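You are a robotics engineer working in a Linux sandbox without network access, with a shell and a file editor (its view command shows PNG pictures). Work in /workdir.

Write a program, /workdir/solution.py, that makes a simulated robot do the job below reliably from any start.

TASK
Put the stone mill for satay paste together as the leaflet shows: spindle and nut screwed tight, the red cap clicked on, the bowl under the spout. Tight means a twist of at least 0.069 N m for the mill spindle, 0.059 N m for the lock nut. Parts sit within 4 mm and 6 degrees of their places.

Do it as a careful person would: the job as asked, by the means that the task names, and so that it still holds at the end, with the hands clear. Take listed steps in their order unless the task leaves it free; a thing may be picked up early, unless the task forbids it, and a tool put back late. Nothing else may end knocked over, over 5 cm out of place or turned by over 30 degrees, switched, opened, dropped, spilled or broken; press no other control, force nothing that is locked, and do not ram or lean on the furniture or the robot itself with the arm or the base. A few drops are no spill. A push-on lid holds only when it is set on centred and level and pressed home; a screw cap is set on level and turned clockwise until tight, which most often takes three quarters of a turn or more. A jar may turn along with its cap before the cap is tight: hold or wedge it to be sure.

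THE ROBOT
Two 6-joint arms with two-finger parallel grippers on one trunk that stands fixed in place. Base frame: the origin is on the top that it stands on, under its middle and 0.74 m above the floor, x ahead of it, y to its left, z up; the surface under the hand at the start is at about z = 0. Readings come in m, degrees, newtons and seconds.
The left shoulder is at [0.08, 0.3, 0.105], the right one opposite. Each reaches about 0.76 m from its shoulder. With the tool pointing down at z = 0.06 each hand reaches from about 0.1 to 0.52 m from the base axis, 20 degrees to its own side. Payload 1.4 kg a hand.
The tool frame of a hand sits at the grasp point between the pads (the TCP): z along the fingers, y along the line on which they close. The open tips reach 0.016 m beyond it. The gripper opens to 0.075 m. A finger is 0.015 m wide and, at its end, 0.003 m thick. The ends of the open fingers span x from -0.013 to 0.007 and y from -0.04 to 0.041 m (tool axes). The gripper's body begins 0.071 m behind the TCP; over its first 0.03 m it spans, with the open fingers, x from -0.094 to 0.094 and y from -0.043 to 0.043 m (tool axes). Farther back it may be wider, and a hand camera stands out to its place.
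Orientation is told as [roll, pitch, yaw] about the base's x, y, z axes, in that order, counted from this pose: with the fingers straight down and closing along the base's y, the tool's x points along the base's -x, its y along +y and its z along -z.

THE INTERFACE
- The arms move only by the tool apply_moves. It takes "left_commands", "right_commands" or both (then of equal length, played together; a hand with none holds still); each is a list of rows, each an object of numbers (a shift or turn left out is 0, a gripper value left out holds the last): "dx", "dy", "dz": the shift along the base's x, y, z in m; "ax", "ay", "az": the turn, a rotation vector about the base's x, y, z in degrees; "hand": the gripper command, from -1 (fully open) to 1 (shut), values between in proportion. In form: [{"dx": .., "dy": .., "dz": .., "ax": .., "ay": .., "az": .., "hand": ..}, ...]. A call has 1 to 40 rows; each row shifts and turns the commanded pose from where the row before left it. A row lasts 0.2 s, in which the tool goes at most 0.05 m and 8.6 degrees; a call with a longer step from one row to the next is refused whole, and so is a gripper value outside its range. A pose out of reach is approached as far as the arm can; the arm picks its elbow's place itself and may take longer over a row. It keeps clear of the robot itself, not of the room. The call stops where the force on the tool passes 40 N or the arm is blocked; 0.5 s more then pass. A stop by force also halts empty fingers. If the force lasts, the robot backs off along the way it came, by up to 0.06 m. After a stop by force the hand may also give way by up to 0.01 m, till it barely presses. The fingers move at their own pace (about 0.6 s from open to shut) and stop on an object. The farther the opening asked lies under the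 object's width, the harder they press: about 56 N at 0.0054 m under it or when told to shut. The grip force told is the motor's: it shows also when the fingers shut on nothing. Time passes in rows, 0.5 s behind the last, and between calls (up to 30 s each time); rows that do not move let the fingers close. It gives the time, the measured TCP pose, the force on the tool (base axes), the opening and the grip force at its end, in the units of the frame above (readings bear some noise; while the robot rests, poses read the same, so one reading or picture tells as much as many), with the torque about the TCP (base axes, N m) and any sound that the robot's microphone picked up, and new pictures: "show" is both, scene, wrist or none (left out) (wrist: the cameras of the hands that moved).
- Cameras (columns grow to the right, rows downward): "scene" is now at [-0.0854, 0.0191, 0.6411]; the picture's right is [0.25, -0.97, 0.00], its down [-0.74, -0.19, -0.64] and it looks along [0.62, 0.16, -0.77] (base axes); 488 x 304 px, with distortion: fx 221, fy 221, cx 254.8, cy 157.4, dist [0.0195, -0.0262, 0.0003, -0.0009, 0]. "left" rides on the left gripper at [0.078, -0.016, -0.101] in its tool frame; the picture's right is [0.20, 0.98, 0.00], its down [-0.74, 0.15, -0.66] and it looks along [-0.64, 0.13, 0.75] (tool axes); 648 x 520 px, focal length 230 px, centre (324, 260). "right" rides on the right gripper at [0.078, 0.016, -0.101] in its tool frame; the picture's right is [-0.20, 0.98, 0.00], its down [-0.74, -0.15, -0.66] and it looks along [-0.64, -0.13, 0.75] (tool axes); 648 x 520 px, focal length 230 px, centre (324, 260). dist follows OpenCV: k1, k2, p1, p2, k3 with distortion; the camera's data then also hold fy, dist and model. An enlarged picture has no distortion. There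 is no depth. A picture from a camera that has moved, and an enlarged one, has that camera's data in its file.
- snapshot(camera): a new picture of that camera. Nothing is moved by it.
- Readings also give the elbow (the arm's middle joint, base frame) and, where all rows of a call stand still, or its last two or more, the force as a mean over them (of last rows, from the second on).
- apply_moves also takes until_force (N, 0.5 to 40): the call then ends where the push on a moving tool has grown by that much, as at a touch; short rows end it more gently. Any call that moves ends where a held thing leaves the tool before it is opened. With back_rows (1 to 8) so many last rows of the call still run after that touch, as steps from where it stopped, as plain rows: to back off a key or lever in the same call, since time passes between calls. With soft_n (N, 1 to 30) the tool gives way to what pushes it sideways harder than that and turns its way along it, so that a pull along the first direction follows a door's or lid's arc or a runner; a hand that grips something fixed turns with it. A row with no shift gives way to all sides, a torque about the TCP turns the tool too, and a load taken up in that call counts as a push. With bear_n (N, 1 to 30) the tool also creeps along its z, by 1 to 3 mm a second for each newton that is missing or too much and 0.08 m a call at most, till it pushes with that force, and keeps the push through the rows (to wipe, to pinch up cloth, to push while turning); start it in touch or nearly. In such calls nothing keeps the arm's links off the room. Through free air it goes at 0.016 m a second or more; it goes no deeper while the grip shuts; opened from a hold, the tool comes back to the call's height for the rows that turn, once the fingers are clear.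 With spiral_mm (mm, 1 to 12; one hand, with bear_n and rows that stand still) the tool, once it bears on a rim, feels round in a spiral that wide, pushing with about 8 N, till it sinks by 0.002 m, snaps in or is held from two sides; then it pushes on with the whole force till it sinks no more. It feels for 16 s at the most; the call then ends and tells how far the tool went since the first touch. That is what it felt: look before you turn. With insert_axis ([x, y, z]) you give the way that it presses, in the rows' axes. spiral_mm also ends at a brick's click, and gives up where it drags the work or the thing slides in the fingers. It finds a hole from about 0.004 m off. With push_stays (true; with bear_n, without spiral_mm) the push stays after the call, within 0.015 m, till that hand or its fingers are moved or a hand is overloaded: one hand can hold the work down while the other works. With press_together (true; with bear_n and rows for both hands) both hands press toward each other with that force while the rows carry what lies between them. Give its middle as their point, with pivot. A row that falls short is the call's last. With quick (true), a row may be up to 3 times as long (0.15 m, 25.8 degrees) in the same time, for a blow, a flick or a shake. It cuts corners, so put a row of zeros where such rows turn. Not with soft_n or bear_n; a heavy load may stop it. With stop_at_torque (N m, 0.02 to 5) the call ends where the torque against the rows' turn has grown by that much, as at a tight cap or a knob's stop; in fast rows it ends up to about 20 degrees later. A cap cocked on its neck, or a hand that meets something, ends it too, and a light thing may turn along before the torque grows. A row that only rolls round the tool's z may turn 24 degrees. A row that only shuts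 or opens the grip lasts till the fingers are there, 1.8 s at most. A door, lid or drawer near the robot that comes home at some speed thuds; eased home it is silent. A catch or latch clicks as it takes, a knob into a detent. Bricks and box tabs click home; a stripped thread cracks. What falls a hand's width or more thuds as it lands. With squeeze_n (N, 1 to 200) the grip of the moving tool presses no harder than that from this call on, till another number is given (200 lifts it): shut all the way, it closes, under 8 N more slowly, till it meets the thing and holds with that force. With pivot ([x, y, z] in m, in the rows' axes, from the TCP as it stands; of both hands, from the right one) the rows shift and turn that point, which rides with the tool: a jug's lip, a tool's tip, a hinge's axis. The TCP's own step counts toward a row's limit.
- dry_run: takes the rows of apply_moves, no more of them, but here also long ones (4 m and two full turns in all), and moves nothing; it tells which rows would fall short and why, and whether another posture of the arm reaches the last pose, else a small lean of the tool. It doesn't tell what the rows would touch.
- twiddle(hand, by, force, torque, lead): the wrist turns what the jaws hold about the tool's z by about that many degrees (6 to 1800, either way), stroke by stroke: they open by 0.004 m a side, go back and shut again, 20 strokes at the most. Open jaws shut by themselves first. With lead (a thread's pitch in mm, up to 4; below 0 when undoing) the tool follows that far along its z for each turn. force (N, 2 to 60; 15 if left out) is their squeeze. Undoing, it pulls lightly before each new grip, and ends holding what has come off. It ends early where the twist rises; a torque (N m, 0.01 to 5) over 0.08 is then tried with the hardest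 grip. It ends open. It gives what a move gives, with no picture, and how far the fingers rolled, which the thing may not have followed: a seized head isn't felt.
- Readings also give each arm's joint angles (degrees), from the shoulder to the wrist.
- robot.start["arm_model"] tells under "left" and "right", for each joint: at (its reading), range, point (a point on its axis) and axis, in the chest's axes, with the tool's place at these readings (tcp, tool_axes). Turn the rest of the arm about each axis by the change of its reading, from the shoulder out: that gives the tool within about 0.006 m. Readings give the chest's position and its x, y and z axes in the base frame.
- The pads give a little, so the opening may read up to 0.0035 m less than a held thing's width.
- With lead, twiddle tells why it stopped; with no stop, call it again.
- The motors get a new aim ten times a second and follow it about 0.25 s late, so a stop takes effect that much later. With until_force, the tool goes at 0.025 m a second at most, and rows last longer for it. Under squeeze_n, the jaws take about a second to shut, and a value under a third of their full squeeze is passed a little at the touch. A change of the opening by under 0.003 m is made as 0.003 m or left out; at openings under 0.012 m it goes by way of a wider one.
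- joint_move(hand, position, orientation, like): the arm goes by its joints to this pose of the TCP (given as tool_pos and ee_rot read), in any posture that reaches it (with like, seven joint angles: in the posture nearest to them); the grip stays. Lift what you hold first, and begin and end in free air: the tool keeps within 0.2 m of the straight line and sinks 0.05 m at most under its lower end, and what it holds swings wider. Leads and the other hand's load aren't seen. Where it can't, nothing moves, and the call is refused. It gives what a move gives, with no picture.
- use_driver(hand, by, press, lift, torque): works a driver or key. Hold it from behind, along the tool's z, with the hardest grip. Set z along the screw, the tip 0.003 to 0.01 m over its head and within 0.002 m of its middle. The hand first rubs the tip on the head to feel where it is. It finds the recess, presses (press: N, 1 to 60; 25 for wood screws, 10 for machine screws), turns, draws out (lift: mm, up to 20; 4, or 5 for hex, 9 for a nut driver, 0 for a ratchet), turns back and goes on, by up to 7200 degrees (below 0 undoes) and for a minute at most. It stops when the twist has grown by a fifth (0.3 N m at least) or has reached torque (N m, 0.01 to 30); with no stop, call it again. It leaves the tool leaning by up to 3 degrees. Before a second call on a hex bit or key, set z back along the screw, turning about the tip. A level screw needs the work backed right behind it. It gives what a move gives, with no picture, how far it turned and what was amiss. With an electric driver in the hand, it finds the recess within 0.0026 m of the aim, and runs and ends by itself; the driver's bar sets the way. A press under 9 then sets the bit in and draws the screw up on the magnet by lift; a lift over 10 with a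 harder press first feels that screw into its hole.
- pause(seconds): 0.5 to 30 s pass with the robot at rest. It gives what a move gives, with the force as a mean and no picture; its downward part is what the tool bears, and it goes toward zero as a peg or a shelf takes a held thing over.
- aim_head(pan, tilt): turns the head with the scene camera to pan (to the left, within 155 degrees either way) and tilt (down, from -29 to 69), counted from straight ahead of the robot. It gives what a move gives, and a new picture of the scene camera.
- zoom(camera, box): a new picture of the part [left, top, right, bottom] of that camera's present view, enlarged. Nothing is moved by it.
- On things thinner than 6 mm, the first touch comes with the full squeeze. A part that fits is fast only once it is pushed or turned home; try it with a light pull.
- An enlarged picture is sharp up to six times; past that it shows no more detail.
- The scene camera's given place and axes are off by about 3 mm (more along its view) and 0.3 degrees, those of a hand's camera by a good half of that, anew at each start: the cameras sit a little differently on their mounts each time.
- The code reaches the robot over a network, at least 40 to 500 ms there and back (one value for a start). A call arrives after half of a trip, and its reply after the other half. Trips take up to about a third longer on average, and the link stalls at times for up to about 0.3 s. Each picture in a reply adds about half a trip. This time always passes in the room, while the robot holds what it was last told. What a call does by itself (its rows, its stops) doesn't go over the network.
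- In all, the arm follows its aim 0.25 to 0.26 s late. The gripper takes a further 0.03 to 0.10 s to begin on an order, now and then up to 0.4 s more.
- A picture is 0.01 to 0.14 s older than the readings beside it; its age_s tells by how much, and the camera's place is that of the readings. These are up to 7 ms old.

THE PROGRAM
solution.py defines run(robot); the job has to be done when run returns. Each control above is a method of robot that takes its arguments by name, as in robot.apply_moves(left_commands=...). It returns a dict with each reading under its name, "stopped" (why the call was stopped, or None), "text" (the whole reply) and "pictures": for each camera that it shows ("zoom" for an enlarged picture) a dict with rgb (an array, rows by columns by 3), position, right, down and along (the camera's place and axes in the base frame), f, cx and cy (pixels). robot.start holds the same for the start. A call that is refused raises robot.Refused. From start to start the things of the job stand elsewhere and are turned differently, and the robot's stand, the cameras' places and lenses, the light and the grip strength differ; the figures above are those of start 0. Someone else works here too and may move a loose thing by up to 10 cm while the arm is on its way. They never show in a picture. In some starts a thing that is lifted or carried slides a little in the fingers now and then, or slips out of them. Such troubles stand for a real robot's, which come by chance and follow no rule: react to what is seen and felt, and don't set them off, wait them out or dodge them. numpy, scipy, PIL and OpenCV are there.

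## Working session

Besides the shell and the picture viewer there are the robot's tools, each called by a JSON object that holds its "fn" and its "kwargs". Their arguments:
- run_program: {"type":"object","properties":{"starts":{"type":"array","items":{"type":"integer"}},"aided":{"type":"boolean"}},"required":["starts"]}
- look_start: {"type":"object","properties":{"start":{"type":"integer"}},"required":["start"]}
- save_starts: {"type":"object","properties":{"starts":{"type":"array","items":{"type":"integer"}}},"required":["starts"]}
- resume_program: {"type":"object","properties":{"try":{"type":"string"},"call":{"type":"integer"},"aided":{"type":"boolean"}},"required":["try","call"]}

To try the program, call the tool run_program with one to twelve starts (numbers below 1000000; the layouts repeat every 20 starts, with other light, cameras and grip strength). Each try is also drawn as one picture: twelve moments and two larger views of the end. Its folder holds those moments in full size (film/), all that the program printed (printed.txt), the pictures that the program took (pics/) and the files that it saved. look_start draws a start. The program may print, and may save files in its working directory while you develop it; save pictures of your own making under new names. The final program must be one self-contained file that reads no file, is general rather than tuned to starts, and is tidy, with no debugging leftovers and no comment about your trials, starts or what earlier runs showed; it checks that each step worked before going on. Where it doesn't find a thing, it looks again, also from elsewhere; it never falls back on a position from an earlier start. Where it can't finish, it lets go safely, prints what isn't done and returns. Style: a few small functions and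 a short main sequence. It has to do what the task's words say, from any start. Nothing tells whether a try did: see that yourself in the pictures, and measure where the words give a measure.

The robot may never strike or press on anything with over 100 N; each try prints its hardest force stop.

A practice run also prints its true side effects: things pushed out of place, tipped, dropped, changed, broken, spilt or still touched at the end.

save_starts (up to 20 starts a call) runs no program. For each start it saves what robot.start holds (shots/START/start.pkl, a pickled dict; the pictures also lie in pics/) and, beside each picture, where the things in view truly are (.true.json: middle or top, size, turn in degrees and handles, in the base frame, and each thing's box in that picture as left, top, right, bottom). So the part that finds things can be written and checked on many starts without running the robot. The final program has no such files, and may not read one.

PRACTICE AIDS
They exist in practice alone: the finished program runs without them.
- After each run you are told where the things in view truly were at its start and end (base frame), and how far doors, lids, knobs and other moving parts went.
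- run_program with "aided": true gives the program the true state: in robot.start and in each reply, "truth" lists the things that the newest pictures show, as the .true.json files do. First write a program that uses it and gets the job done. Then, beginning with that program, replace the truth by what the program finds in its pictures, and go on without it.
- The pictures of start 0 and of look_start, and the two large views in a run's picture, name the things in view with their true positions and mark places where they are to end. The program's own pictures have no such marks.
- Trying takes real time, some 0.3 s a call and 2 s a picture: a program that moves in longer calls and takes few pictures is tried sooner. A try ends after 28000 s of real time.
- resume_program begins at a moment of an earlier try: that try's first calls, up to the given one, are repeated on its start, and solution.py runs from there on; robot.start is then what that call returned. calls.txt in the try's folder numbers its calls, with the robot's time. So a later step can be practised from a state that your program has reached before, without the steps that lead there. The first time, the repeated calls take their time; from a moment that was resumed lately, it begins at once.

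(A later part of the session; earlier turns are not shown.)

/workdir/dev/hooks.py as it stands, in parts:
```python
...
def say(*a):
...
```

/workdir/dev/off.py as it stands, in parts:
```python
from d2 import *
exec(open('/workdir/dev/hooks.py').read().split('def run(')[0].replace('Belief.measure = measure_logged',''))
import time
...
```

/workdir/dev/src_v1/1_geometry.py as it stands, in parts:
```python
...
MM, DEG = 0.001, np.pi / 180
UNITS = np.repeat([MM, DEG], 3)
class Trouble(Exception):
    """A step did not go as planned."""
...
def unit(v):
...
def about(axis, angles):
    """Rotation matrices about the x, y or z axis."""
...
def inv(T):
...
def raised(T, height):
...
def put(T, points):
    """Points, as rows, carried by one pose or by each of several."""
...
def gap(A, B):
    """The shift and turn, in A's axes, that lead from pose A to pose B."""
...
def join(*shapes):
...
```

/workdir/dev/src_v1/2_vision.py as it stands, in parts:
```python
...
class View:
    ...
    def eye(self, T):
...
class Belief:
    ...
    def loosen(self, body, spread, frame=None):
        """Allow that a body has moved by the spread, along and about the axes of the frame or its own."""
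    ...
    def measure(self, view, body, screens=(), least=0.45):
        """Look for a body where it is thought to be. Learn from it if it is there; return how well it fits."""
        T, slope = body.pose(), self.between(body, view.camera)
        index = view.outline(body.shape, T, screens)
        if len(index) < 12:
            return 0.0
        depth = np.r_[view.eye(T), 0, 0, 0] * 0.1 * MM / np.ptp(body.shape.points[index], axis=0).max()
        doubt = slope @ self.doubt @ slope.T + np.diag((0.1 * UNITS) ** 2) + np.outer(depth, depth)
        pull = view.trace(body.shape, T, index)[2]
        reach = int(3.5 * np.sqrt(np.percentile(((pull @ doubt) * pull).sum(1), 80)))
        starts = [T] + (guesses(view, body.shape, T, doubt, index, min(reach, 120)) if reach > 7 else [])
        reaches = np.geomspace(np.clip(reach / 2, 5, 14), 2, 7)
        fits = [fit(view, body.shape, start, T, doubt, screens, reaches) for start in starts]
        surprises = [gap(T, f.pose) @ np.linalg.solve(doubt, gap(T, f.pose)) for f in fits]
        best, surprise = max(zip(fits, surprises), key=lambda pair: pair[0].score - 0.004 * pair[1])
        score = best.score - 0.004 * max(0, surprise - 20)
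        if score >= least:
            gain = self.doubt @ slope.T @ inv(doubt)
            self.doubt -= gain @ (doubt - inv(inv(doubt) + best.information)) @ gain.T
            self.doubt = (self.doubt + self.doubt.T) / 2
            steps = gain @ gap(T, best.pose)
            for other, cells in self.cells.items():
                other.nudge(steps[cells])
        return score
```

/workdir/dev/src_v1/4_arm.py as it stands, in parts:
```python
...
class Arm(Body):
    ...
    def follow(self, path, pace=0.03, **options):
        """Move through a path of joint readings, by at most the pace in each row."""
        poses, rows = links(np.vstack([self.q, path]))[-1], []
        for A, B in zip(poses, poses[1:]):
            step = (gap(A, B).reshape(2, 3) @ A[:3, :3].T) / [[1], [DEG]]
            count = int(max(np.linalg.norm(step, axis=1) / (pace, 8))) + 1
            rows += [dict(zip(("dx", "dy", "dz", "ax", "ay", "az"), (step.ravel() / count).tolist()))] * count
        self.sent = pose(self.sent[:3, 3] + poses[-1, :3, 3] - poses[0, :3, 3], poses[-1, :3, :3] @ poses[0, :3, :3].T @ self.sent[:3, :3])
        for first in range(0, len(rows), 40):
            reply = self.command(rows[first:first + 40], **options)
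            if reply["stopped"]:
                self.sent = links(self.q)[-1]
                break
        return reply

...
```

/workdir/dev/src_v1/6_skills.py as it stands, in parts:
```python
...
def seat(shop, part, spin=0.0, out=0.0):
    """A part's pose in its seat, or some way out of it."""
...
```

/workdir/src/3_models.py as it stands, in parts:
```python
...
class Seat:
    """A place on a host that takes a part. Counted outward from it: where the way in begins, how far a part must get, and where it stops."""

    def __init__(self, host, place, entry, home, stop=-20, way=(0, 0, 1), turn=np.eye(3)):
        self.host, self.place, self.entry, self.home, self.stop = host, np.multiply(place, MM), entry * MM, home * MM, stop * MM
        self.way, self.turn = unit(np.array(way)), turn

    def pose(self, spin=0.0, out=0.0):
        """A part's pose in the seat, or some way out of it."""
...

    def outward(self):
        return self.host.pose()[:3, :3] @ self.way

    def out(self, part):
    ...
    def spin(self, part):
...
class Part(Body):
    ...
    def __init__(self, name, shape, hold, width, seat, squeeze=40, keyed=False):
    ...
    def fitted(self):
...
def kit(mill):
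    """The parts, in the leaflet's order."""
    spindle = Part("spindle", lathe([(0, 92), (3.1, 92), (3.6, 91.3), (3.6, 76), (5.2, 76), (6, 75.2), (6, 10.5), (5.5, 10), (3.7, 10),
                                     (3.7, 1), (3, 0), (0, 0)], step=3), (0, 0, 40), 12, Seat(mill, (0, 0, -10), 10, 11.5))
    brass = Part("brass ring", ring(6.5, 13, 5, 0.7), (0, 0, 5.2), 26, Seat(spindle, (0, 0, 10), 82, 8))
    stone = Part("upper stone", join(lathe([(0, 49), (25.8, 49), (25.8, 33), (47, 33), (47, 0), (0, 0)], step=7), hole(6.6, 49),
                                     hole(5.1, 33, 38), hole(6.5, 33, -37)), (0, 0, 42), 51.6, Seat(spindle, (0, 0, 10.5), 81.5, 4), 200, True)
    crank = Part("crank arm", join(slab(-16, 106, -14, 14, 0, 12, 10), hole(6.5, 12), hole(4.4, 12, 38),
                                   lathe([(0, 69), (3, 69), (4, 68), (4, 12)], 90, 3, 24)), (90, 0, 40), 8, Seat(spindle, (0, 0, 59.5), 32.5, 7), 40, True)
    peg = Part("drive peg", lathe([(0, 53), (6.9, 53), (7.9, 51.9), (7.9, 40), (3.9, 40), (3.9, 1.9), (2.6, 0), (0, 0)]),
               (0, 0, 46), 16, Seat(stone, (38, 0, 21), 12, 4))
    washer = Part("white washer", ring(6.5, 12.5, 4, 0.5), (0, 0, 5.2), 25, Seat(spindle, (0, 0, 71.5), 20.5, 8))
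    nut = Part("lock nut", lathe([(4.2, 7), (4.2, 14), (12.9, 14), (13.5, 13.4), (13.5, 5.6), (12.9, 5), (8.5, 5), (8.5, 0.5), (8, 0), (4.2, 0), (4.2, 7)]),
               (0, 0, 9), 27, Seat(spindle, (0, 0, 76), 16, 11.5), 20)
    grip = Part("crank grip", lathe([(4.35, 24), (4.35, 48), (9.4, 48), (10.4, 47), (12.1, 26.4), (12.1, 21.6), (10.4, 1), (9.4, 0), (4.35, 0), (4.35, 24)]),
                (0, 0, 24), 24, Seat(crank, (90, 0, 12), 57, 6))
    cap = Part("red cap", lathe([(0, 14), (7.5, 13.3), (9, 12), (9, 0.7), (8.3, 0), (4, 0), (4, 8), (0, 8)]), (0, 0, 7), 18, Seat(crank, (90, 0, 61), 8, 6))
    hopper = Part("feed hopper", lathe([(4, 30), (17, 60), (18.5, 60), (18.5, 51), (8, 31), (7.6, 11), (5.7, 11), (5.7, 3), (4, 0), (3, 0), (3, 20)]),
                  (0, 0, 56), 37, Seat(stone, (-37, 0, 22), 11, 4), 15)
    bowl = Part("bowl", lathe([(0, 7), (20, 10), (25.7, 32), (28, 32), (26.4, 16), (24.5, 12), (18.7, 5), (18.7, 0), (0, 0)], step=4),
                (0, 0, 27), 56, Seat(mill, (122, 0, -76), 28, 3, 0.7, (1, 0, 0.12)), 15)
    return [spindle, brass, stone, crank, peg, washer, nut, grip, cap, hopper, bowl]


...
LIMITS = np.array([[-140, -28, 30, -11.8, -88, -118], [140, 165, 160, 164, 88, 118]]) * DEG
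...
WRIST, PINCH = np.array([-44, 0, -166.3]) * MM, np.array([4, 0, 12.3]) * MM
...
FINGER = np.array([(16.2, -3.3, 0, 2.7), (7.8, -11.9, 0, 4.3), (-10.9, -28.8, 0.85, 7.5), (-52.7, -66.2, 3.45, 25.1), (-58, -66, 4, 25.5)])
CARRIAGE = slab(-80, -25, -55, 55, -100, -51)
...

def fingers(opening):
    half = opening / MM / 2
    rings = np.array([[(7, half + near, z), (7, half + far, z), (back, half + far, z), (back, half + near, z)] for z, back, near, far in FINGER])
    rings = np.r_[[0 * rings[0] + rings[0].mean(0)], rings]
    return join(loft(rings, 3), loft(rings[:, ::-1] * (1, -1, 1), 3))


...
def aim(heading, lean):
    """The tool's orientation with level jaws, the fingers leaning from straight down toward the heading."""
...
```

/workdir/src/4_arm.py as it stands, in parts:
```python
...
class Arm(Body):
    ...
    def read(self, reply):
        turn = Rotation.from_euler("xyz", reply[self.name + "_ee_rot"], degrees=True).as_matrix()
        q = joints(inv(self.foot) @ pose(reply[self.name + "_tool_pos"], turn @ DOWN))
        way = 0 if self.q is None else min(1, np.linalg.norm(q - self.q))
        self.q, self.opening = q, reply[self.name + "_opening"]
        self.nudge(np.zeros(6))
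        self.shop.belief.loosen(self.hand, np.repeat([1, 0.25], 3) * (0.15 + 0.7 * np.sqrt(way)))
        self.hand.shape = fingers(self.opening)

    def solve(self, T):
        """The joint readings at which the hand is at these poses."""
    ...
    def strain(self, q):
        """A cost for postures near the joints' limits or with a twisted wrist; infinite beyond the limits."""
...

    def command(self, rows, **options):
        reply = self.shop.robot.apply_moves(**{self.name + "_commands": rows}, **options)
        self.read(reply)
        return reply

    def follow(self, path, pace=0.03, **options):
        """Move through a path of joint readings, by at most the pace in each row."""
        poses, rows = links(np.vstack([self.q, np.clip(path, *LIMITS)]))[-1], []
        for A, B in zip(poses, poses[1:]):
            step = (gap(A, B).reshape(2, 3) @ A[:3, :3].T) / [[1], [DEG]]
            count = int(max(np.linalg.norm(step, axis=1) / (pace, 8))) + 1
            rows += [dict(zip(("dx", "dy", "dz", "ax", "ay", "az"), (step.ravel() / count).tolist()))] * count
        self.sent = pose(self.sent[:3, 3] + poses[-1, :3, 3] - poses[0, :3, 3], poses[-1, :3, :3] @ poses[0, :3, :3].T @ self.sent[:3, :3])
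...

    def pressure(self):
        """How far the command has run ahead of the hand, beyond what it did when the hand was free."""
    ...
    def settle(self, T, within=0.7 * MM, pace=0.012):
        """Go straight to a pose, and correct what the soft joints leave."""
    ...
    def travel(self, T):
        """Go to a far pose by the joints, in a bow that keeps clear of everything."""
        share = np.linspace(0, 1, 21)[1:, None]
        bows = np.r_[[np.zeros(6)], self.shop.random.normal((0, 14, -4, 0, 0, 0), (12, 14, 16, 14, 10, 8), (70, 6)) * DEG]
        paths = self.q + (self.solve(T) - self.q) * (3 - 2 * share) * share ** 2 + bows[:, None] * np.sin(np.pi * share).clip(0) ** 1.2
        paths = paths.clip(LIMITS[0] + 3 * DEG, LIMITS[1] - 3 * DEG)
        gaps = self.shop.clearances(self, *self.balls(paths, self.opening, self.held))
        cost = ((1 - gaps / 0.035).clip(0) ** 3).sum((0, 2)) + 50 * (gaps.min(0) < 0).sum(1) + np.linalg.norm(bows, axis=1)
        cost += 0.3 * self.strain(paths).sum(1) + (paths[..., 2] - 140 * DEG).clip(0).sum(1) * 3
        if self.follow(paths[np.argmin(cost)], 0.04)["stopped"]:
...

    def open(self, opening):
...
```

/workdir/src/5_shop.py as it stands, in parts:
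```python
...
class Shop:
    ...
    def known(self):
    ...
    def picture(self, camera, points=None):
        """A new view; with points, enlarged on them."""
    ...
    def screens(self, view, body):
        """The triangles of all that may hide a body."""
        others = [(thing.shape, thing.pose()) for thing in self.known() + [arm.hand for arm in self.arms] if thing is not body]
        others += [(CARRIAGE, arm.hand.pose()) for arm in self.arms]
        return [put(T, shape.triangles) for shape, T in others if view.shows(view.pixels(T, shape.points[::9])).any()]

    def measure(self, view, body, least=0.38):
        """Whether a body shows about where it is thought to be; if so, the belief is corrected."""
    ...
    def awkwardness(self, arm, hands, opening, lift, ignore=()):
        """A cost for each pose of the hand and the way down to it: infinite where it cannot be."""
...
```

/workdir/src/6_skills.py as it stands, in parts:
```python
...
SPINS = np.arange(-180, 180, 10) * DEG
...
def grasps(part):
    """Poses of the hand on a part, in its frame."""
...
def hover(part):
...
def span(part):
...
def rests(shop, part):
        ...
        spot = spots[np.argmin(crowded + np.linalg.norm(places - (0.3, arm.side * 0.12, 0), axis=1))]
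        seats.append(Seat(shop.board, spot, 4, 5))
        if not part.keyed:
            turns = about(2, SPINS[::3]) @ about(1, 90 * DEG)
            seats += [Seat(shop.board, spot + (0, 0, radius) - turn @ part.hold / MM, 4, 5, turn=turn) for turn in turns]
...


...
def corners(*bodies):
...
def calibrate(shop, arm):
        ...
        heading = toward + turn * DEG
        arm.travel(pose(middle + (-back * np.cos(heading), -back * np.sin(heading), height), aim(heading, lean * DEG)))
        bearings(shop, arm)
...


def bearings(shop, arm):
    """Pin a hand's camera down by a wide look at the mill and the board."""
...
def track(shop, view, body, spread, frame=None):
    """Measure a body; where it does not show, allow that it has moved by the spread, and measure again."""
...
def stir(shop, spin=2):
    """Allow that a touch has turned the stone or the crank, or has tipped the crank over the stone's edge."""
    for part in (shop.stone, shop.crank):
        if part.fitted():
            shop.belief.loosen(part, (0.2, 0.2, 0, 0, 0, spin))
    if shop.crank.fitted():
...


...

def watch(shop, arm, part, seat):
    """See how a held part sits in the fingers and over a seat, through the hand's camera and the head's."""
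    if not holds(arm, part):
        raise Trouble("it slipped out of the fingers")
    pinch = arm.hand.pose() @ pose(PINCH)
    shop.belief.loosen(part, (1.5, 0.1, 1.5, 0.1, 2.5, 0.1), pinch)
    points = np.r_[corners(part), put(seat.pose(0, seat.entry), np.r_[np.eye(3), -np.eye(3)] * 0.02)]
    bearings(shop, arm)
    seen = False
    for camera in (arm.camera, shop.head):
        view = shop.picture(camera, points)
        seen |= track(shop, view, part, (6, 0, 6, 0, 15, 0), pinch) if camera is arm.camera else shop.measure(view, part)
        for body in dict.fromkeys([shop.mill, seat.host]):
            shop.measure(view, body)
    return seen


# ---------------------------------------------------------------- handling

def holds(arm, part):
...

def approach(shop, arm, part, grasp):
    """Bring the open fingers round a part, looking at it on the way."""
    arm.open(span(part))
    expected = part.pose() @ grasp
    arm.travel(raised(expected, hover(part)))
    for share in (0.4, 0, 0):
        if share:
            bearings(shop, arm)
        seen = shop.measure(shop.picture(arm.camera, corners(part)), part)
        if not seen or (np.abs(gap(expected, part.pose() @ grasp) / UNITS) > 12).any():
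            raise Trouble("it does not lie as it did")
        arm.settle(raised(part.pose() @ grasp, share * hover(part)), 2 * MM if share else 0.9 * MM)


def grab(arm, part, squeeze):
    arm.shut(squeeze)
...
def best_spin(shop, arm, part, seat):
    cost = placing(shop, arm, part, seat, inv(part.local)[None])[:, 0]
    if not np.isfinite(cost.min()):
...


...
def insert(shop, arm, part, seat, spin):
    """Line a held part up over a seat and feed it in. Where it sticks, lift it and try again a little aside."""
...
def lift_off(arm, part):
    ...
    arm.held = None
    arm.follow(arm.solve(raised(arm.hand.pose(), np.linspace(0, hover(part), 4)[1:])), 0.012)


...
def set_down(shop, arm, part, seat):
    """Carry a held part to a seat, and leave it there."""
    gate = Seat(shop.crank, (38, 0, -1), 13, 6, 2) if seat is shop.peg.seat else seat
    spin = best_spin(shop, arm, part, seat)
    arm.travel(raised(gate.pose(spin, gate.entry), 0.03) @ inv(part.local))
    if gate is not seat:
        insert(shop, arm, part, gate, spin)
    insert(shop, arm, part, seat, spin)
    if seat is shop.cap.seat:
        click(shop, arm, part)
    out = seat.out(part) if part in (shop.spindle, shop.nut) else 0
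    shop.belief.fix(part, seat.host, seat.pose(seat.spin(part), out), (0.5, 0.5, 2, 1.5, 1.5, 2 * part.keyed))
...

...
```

View /tmp/b.png

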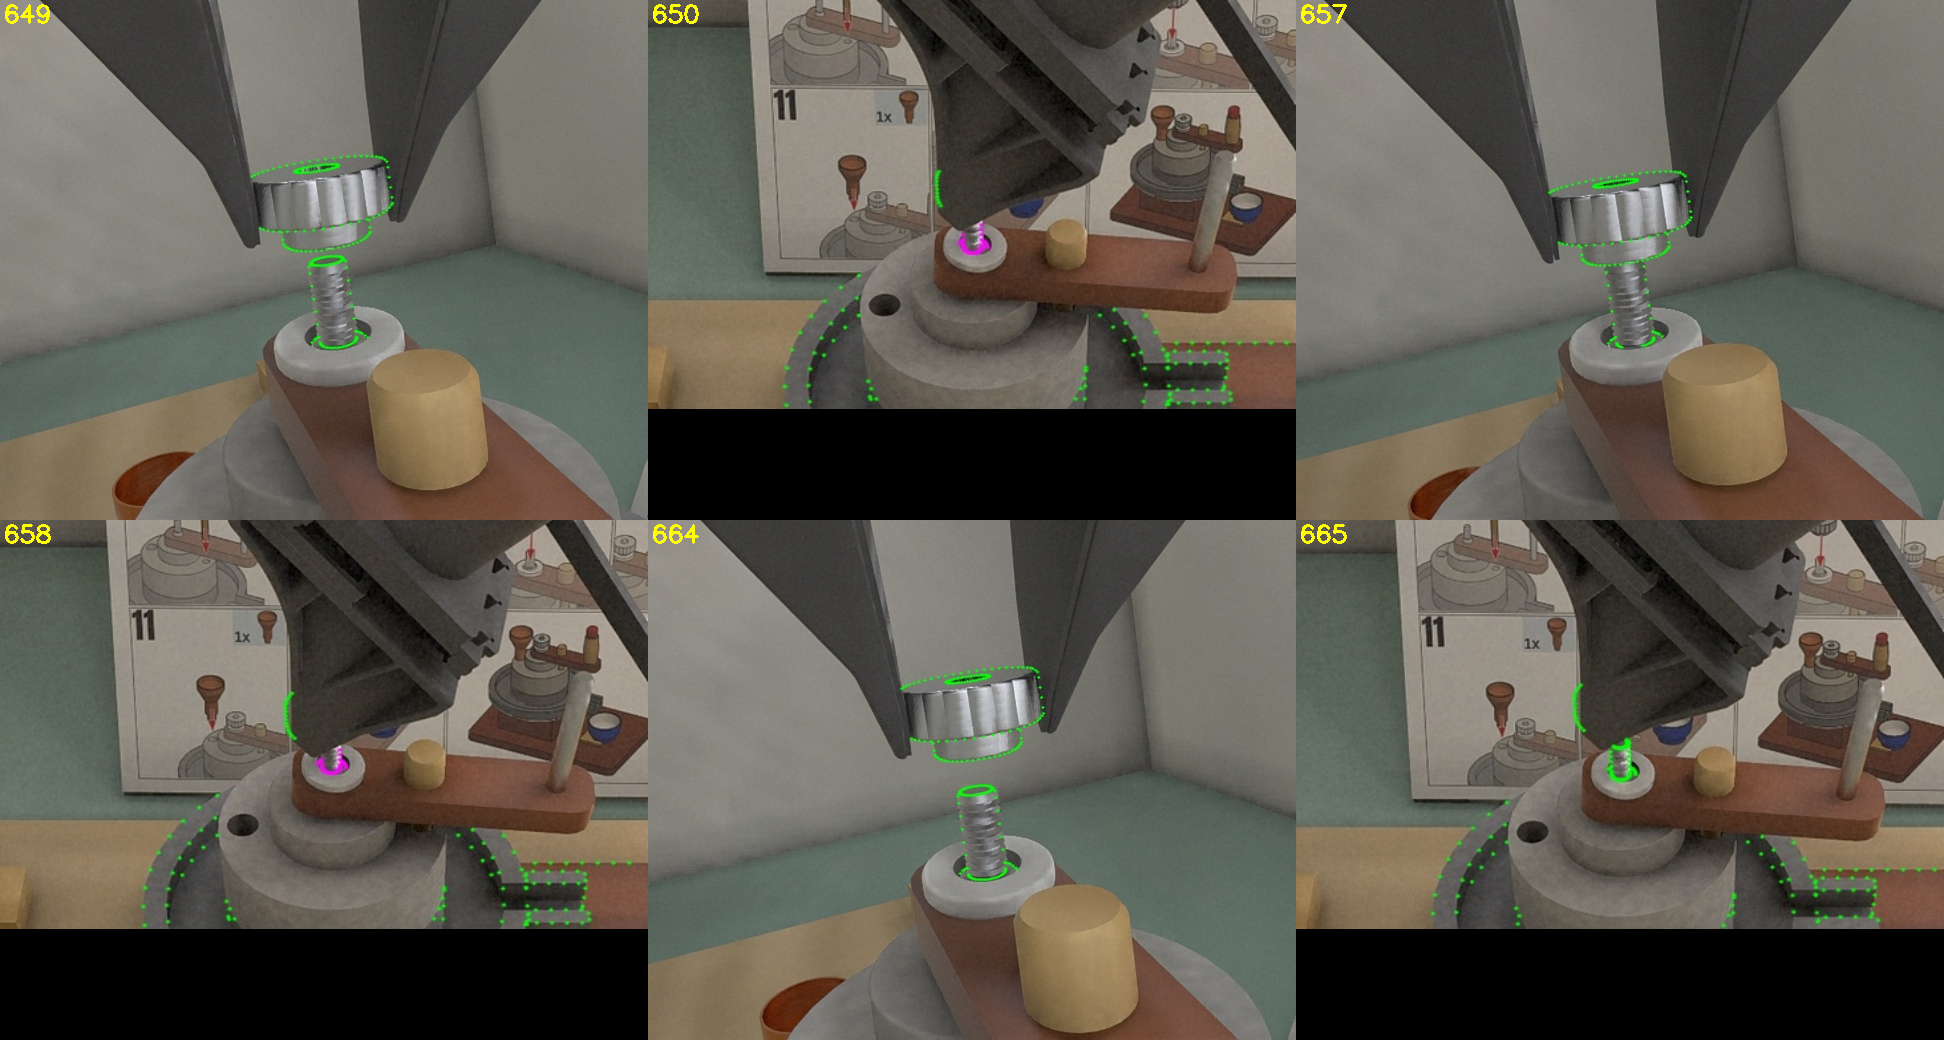

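View /tmp/a.png

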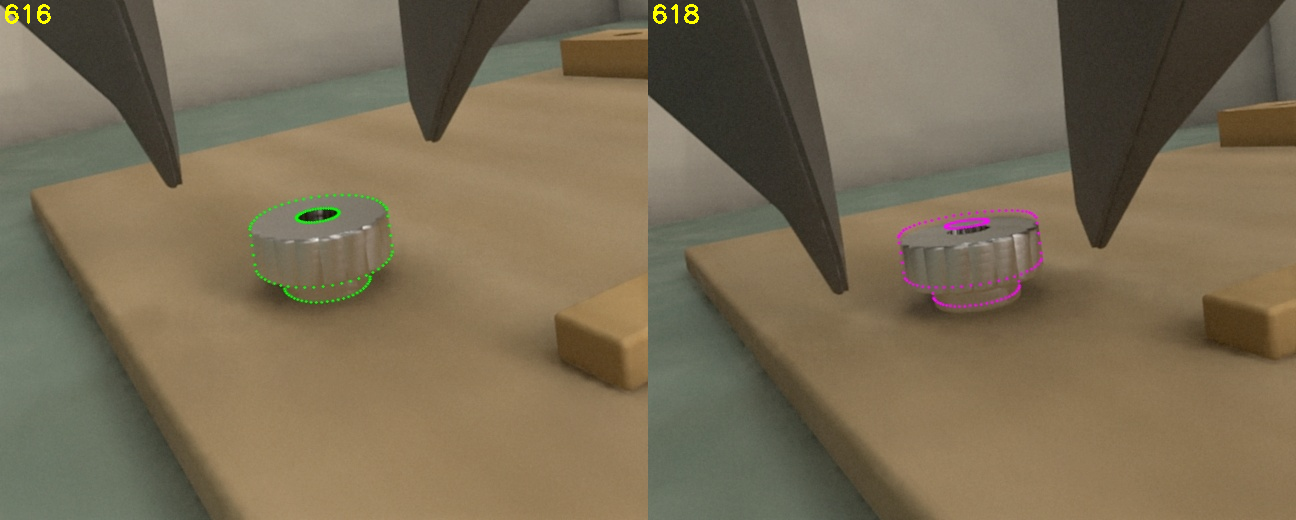

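```bash
cd /workdir && cat > dev/ed.py <<'E'
def ed(f,*pairs):
    f='/workdir/'+f; s=open(f).read()
    for a,b in zip(pairs[::2],pairs[1::2]):
        assert s.count(a)==1,(f,a,s.count(a))
        s=s.replace(a,b)
    open(f,'w').write(s)
def fn(f,name,new):
    """replace a top-level function"""
    import re
    f='/workdir/'+f; s=open(f).read(); m=re.search(r'^def %s\(.*?(?=^\S|\Z)'%name,s,re.S|re.M); 
    a=m.start(); b=re.search(r'^(def |class |# -|[A-Z_]+ = )|\Z',s[a+4:],re.M).start()+a+4
    open(f,'w').write(s[:a]+(new.strip('\n')+'\n\n\n' if new else '')+s[b:])
E
python3 - <<'E'
import sys; sys.path.insert(0,'/workdir/dev')
from ed import *
ed('src/2_vision.py',"reach = int(3.5 * np.sqrt(np.percentile(((pull @ doubt) * pull).sum(1), 80)))","reach = int(4 + 4 * np.sqrt(np.percentile(((pull @ doubt) * pull).sum(1), 80)))",
 "reaches = np.geomspace(np.clip(reach / 2, 5, 14), 2, 7)","reaches = np.geomspace(np.clip(reach / 3, 5, 12), 2, 7)")
ed('src/3_models.py','''def fingers(opening):
    half = opening / MM / 2
    rings = np.array([[(7, half + near, z), (7, half + far, z), (back, half + far, z), (back, half + near, z)] for z, back, near, far in FINGER])
''','''def fingers(opening, margin=0.0):
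    half, front = opening / MM / 2, 7 + margin
    rings = np.array([[(front, half + near, z), (front, half + far, z), (back, half + far, z), (back, half + near, z)]
                      for z, back, near, far in FINGER + margin * np.array([1, -1, 0, 1])])
''',
'''    def __init__(self, host, place, entry, home, stop=-20, way=(0, 0, 1), turn=np.eye(3)):''','''    def __init__(self, host, place, entry, home, stop=-20, way=(0, 0, 1), turn=np.eye(3), gate=None):''',
"self.way, self.turn = unit(np.array(way)), turn","self.way, self.turn, self.stages = unit(np.array(way)), turn, [gate, self] if gate else [self]",
"    def outward(self):",'''    def hover(self, spin=0.0):
        """A part's pose well above the way in."""
        return raised(self.stages[0].pose(spin, self.stages[0].entry), 0.025)

    def outward(self):''',
"Seat(stone, (38, 0, 21), 12, 4))","Seat(stone, (38, 0, 21), 12, 4, gate=Seat(crank, (38, 0, -1), 13, 6, 2)))")
ed('src/4_arm.py',"np.vstack([self.q, np.clip(path, *LIMITS)])","np.vstack([self.q, path])",
"(0.15 + 0.7 * np.sqrt(way))","(0.2 + 1.1 * np.sqrt(way))",
"    def command(self, rows","""    def bend(self, T):
        \"\"\"The pose that pinches at the same point and leans no more than the arm needs to reach it.\"\"\"
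        poses = T @ pose(PINCH, about(1, np.outer(np.arange(0, 50, 5), (1, -1)).ravel() * DEG)) @ pose(-PINCH)
        return poses[np.argmax(self.strain(self.solve(poses)) < 1.2)]

    def command(self, rows""",
"""        share = np.linspace(0, 1, 21)[1:, None]
""","""        goal, share = self.solve(T), np.linspace(0, 1, 21)[1:, None]
        if (np.abs(goal - goal.clip(*LIMITS)) > 2 * DEG).any():
            raise Trouble("the place is out of reach")
""","(self.solve(T) - self.q) * (3","(goal - self.q) * (3",
"paths.clip(LIMITS[0] + 3 * DEG, LIMITS[1] - 3 * DEG)","paths.clip(np.min([LIMITS[0] + 3 * DEG, goal, self.q], 0), np.max([LIMITS[1] - 3 * DEG, goal, self.q], 0))",
"cost += 0.3 * self.strain(paths).sum(1) + (paths","cost += 0.3 * self.strain(paths).clip(0, 3).sum(1) + (paths")
ed('src/5_shop.py','''        others = [(thing.shape, thing.pose()) for thing in self.known() + [arm.hand for arm in self.arms] if thing is not body]
        others += [(CARRIAGE, arm.hand.pose()) for arm in self.arms]
''','''        others = [(thing.shape, thing.pose()) for thing in self.known() if thing is not body]
        others += [(join(CARRIAGE, fingers(arm.opening, 0.5 if view.camera is arm.camera else 3)), arm.hand.pose())
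                   for arm in self.arms if arm.hand is not body]
''')
f='src/6_skills.py'
fn(f,'placing','''
def placing(shop, arm, part, seat, options, out=0.0):
    """The cost of putting a part in a seat, for each of its spins there and each of these grasps."""
    lift = (seat.hover() - seat.pose())[2, 3] - out
    cost = shop.awkwardness(arm, raised(seat.pose(SPINS), out)[:, None] @ options, part.width + 0.012, lift, [part])
    return cost + (part.keyed and seat is part.seat) * (np.abs(SPINS) + 0.7 * (SPINS != 0))[:, None]
''')
ed(f,"inv(part.local)[None])[:, 0]","inv(part.local)[None], 4 * MM)[:, 0]",
"arm.travel(pose(middle + (-back * np.cos(heading), -back * np.sin(heading), height), aim(heading, lean * DEG)))",
"arm.travel(arm.bend(pose(middle + (-back * np.cos(heading), -back * np.sin(heading), height), aim(heading, lean * DEG))))",
"""        seats.append(Seat(shop.board, spot, 4, 5))
        if not part.keyed:
""","""        if part.height < 2.1 * part.width or part.keyed:
            seats.append(Seat(shop.board, spot, 4, 5))
        if part.height > part.width / 2 and not part.keyed:
""",
"arm.follow(arm.solve(raised(arm.hand.pose(), np.linspace(0, hover(part), 4)[1:])), 0.012)",
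"arm.follow([arm.solve(arm.bend(T)) for T in raised(arm.hand.pose(), np.linspace(0, hover(part), 6)[1:])], 0.012)")
fn(f,'approach','''
def approach(shop, arm, part, grasp):
    """Bring the open fingers round a part, looking at it on the way."""
    arm.open(span(part))
    expected, misses = part.pose() @ grasp, 0
    arm.travel(arm.bend(raised(expected, hover(part))))
    bearings(shop, arm)
    for share in (0.4, 0, 0):
        if not shop.measure(shop.picture(arm.camera, corners(part)), part):
            misses += 2 if share else 1
        if misses > 1 or (np.abs(gap(expected, part.pose() @ grasp) / UNITS) > 12).any():
            raise Trouble("it does not lie as it did")
        goal = part.pose() @ grasp
        arm.settle(arm.bend(raised(goal, share * hover(part))) if share else goal, 2 * MM if share else 0.9 * MM)
''')
fn(f,'watch','''
def watch(shop, arm, part, seat):
    """See how a held part sits in the fingers and over a seat, through the hand's camera and the head's."""
    if not holds(arm, part):
        raise Trouble("it slipped out of the fingers")
    pinch = arm.hand.pose() @ pose(PINCH)
    shop.belief.loosen(part, (1, 0.1, 1, 0.1, 2, 0.1), pinch)
    points = np.r_[corners(part), put(seat.pose(0, seat.entry), np.r_[np.eye(3), -np.eye(3)] * 0.02)]
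    bearings(shop, arm)
    near, far = shop.picture(arm.camera, points), shop.picture(shop.head, points)
    track(shop, near, part, (6, 0, 6, 0, 15, 0), pinch)
    shop.measure(far, shop.mill)
    if seat.host is shop.crank and not (shop.measure(near, shop.crank) | track(shop, far, shop.crank, (0, 0, 0, 0, 2, 15))):
        raise Trouble("the crank is not where it was")
    for view in (near, far) if seat.host not in (shop.crank, shop.board) else ():
        shop.measure(view, seat.host)
    shop.measure(far, part)
''')
fn(f,'click','''
def click(arm, cap):
    """Press the held cap down on its pin till it snaps on."""
    while -arm.pressure()[2] < 0.06 and np.linalg.norm((cap.pose() - cap.seat.pose())[:3, 3]) < 9 * MM:
        reply = arm.follow([arm.solve(cap.seat.pose(cap.seat.spin(cap), cap.seat.out(cap) - 6 * MM) @ inv(cap.local))] * 3, 3 * MM)
        say('press', cap.seat.out(cap) / MM, arm.pressure() / MM, reply.get("heard"), gap(cap.seat.pose(cap.seat.spin(cap)), cap.pose()) / UNITS)
        if cap.snapped or reply["stopped"]:
            break
''')
ed(f,'''    gate = Seat(shop.crank, (38, 0, -1), 13, 5) if seat is shop.peg.seat else seat
''' if 0 else '''    gate = Seat(shop.crank, (38, 0, -1), 13, 6, 2) if seat is shop.peg.seat else seat
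''','',
'''    arm.travel(raised(gate.pose(spin, gate.entry), 0.03) @ inv(part.local))
    if gate is not seat:
        insert(shop, arm, part, gate, spin)
    insert(shop, arm, part, seat, spin)
    if seat is shop.cap.seat:
        click(shop, arm, part)
''','''    arm.travel(seat.hover(spin) @ inv(part.local))
    for stage in seat.stages:
        insert(shop, arm, part, stage, spin)
    if seat is shop.cap.seat:
        click(arm, part)
''',
'''    for part in (shop.stone, shop.crank):
        if part.fitted():
            shop.belief.loosen(part, (0.2''','''    shop.belief.loosen(shop.mill, (0.4, 0.4, 0, 0, 0, 0.2))
    for part in (shop.stone, shop.crank):
        if part.fitted():
            shop.belief.loosen(part, (0.2''')
E
grep -n "def command" -A5 src/4_arm.py
```

```text
63:    def command(self, rows, **options):
64-        reply = self.shop.robot.apply_moves(**{self.name + "_commands": rows}, **options)
65-        self.read(reply)
66-        return reply
67-
68-    def follow(self, path, pace=0.03, **options):
```

```bash
cd /workdir; ls; wc -l src/*.py dev/*.py; cat build.sh
```

```text
__pycache__
build.sh
dev
from.sh
lay.py
lg.sh
mont.py
ov.py
pics
runs
shots
sm.sh
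solution.py
src
start0
   149 src/1_geometry.py
   193 src/2_vision.py
   136 src/3_models.py
   120 src/4_arm.py
    72 src/5_shop.py
   369 src/6_skills.py
    46 src/8_main.py
    18 dev/a1.py
    41 dev/a10.py
    16 dev/a11.py
    11 dev/a2.py
    21 dev/a3.py
    18 dev/a4.py
    27 dev/a5.py
    19 dev/a6.py
    56 dev/a7.py
     9 dev/a8.py
    26 dev/a9.py
     7 dev/b1.py
    15 dev/b2.py
    10 dev/b3.py
    16 dev/b4.py
    21 dev/b5.py
     8 dev/b6.py
    21 dev/b7.py
    12 dev/b8.py
    21 dev/b9.py
    25 dev/c1.py
    22 dev/c2.py
    59 dev/d2.py
    89 dev/dbg.py
     5 dev/e1.py
    23 dev/e2.py
    12 dev/e3.py
    13 dev/e4.py
    10 dev/e5.py
    15 dev/e6.py
     7 dev/e7.py
    12 dev/ed.py
    37 dev/exp1.py
    15 dev/f1.py
    17 dev/f2.py
    12 dev/f3.py
     9 dev/f4.py
   262 dev/geo.py
    96 dev/hooks.py
    19 dev/kin.py
    44 dev/kin2.py
     3 dev/mill0.py
    30 dev/off.py
    12 dev/t1.py
    30 dev/t2.py
    13 dev/t3.py
     8 dev/t4.py
    20 dev/t5.py
     8 dev/t6.py
  2405 total
#!/bin/sh
cat src/[1-9]_*.py > solution.py
[ -n "$1" ] && cat dev/hooks.py "$1" >> solution.py
python3 -m py_compile solution.py && wc -l solution.py
```

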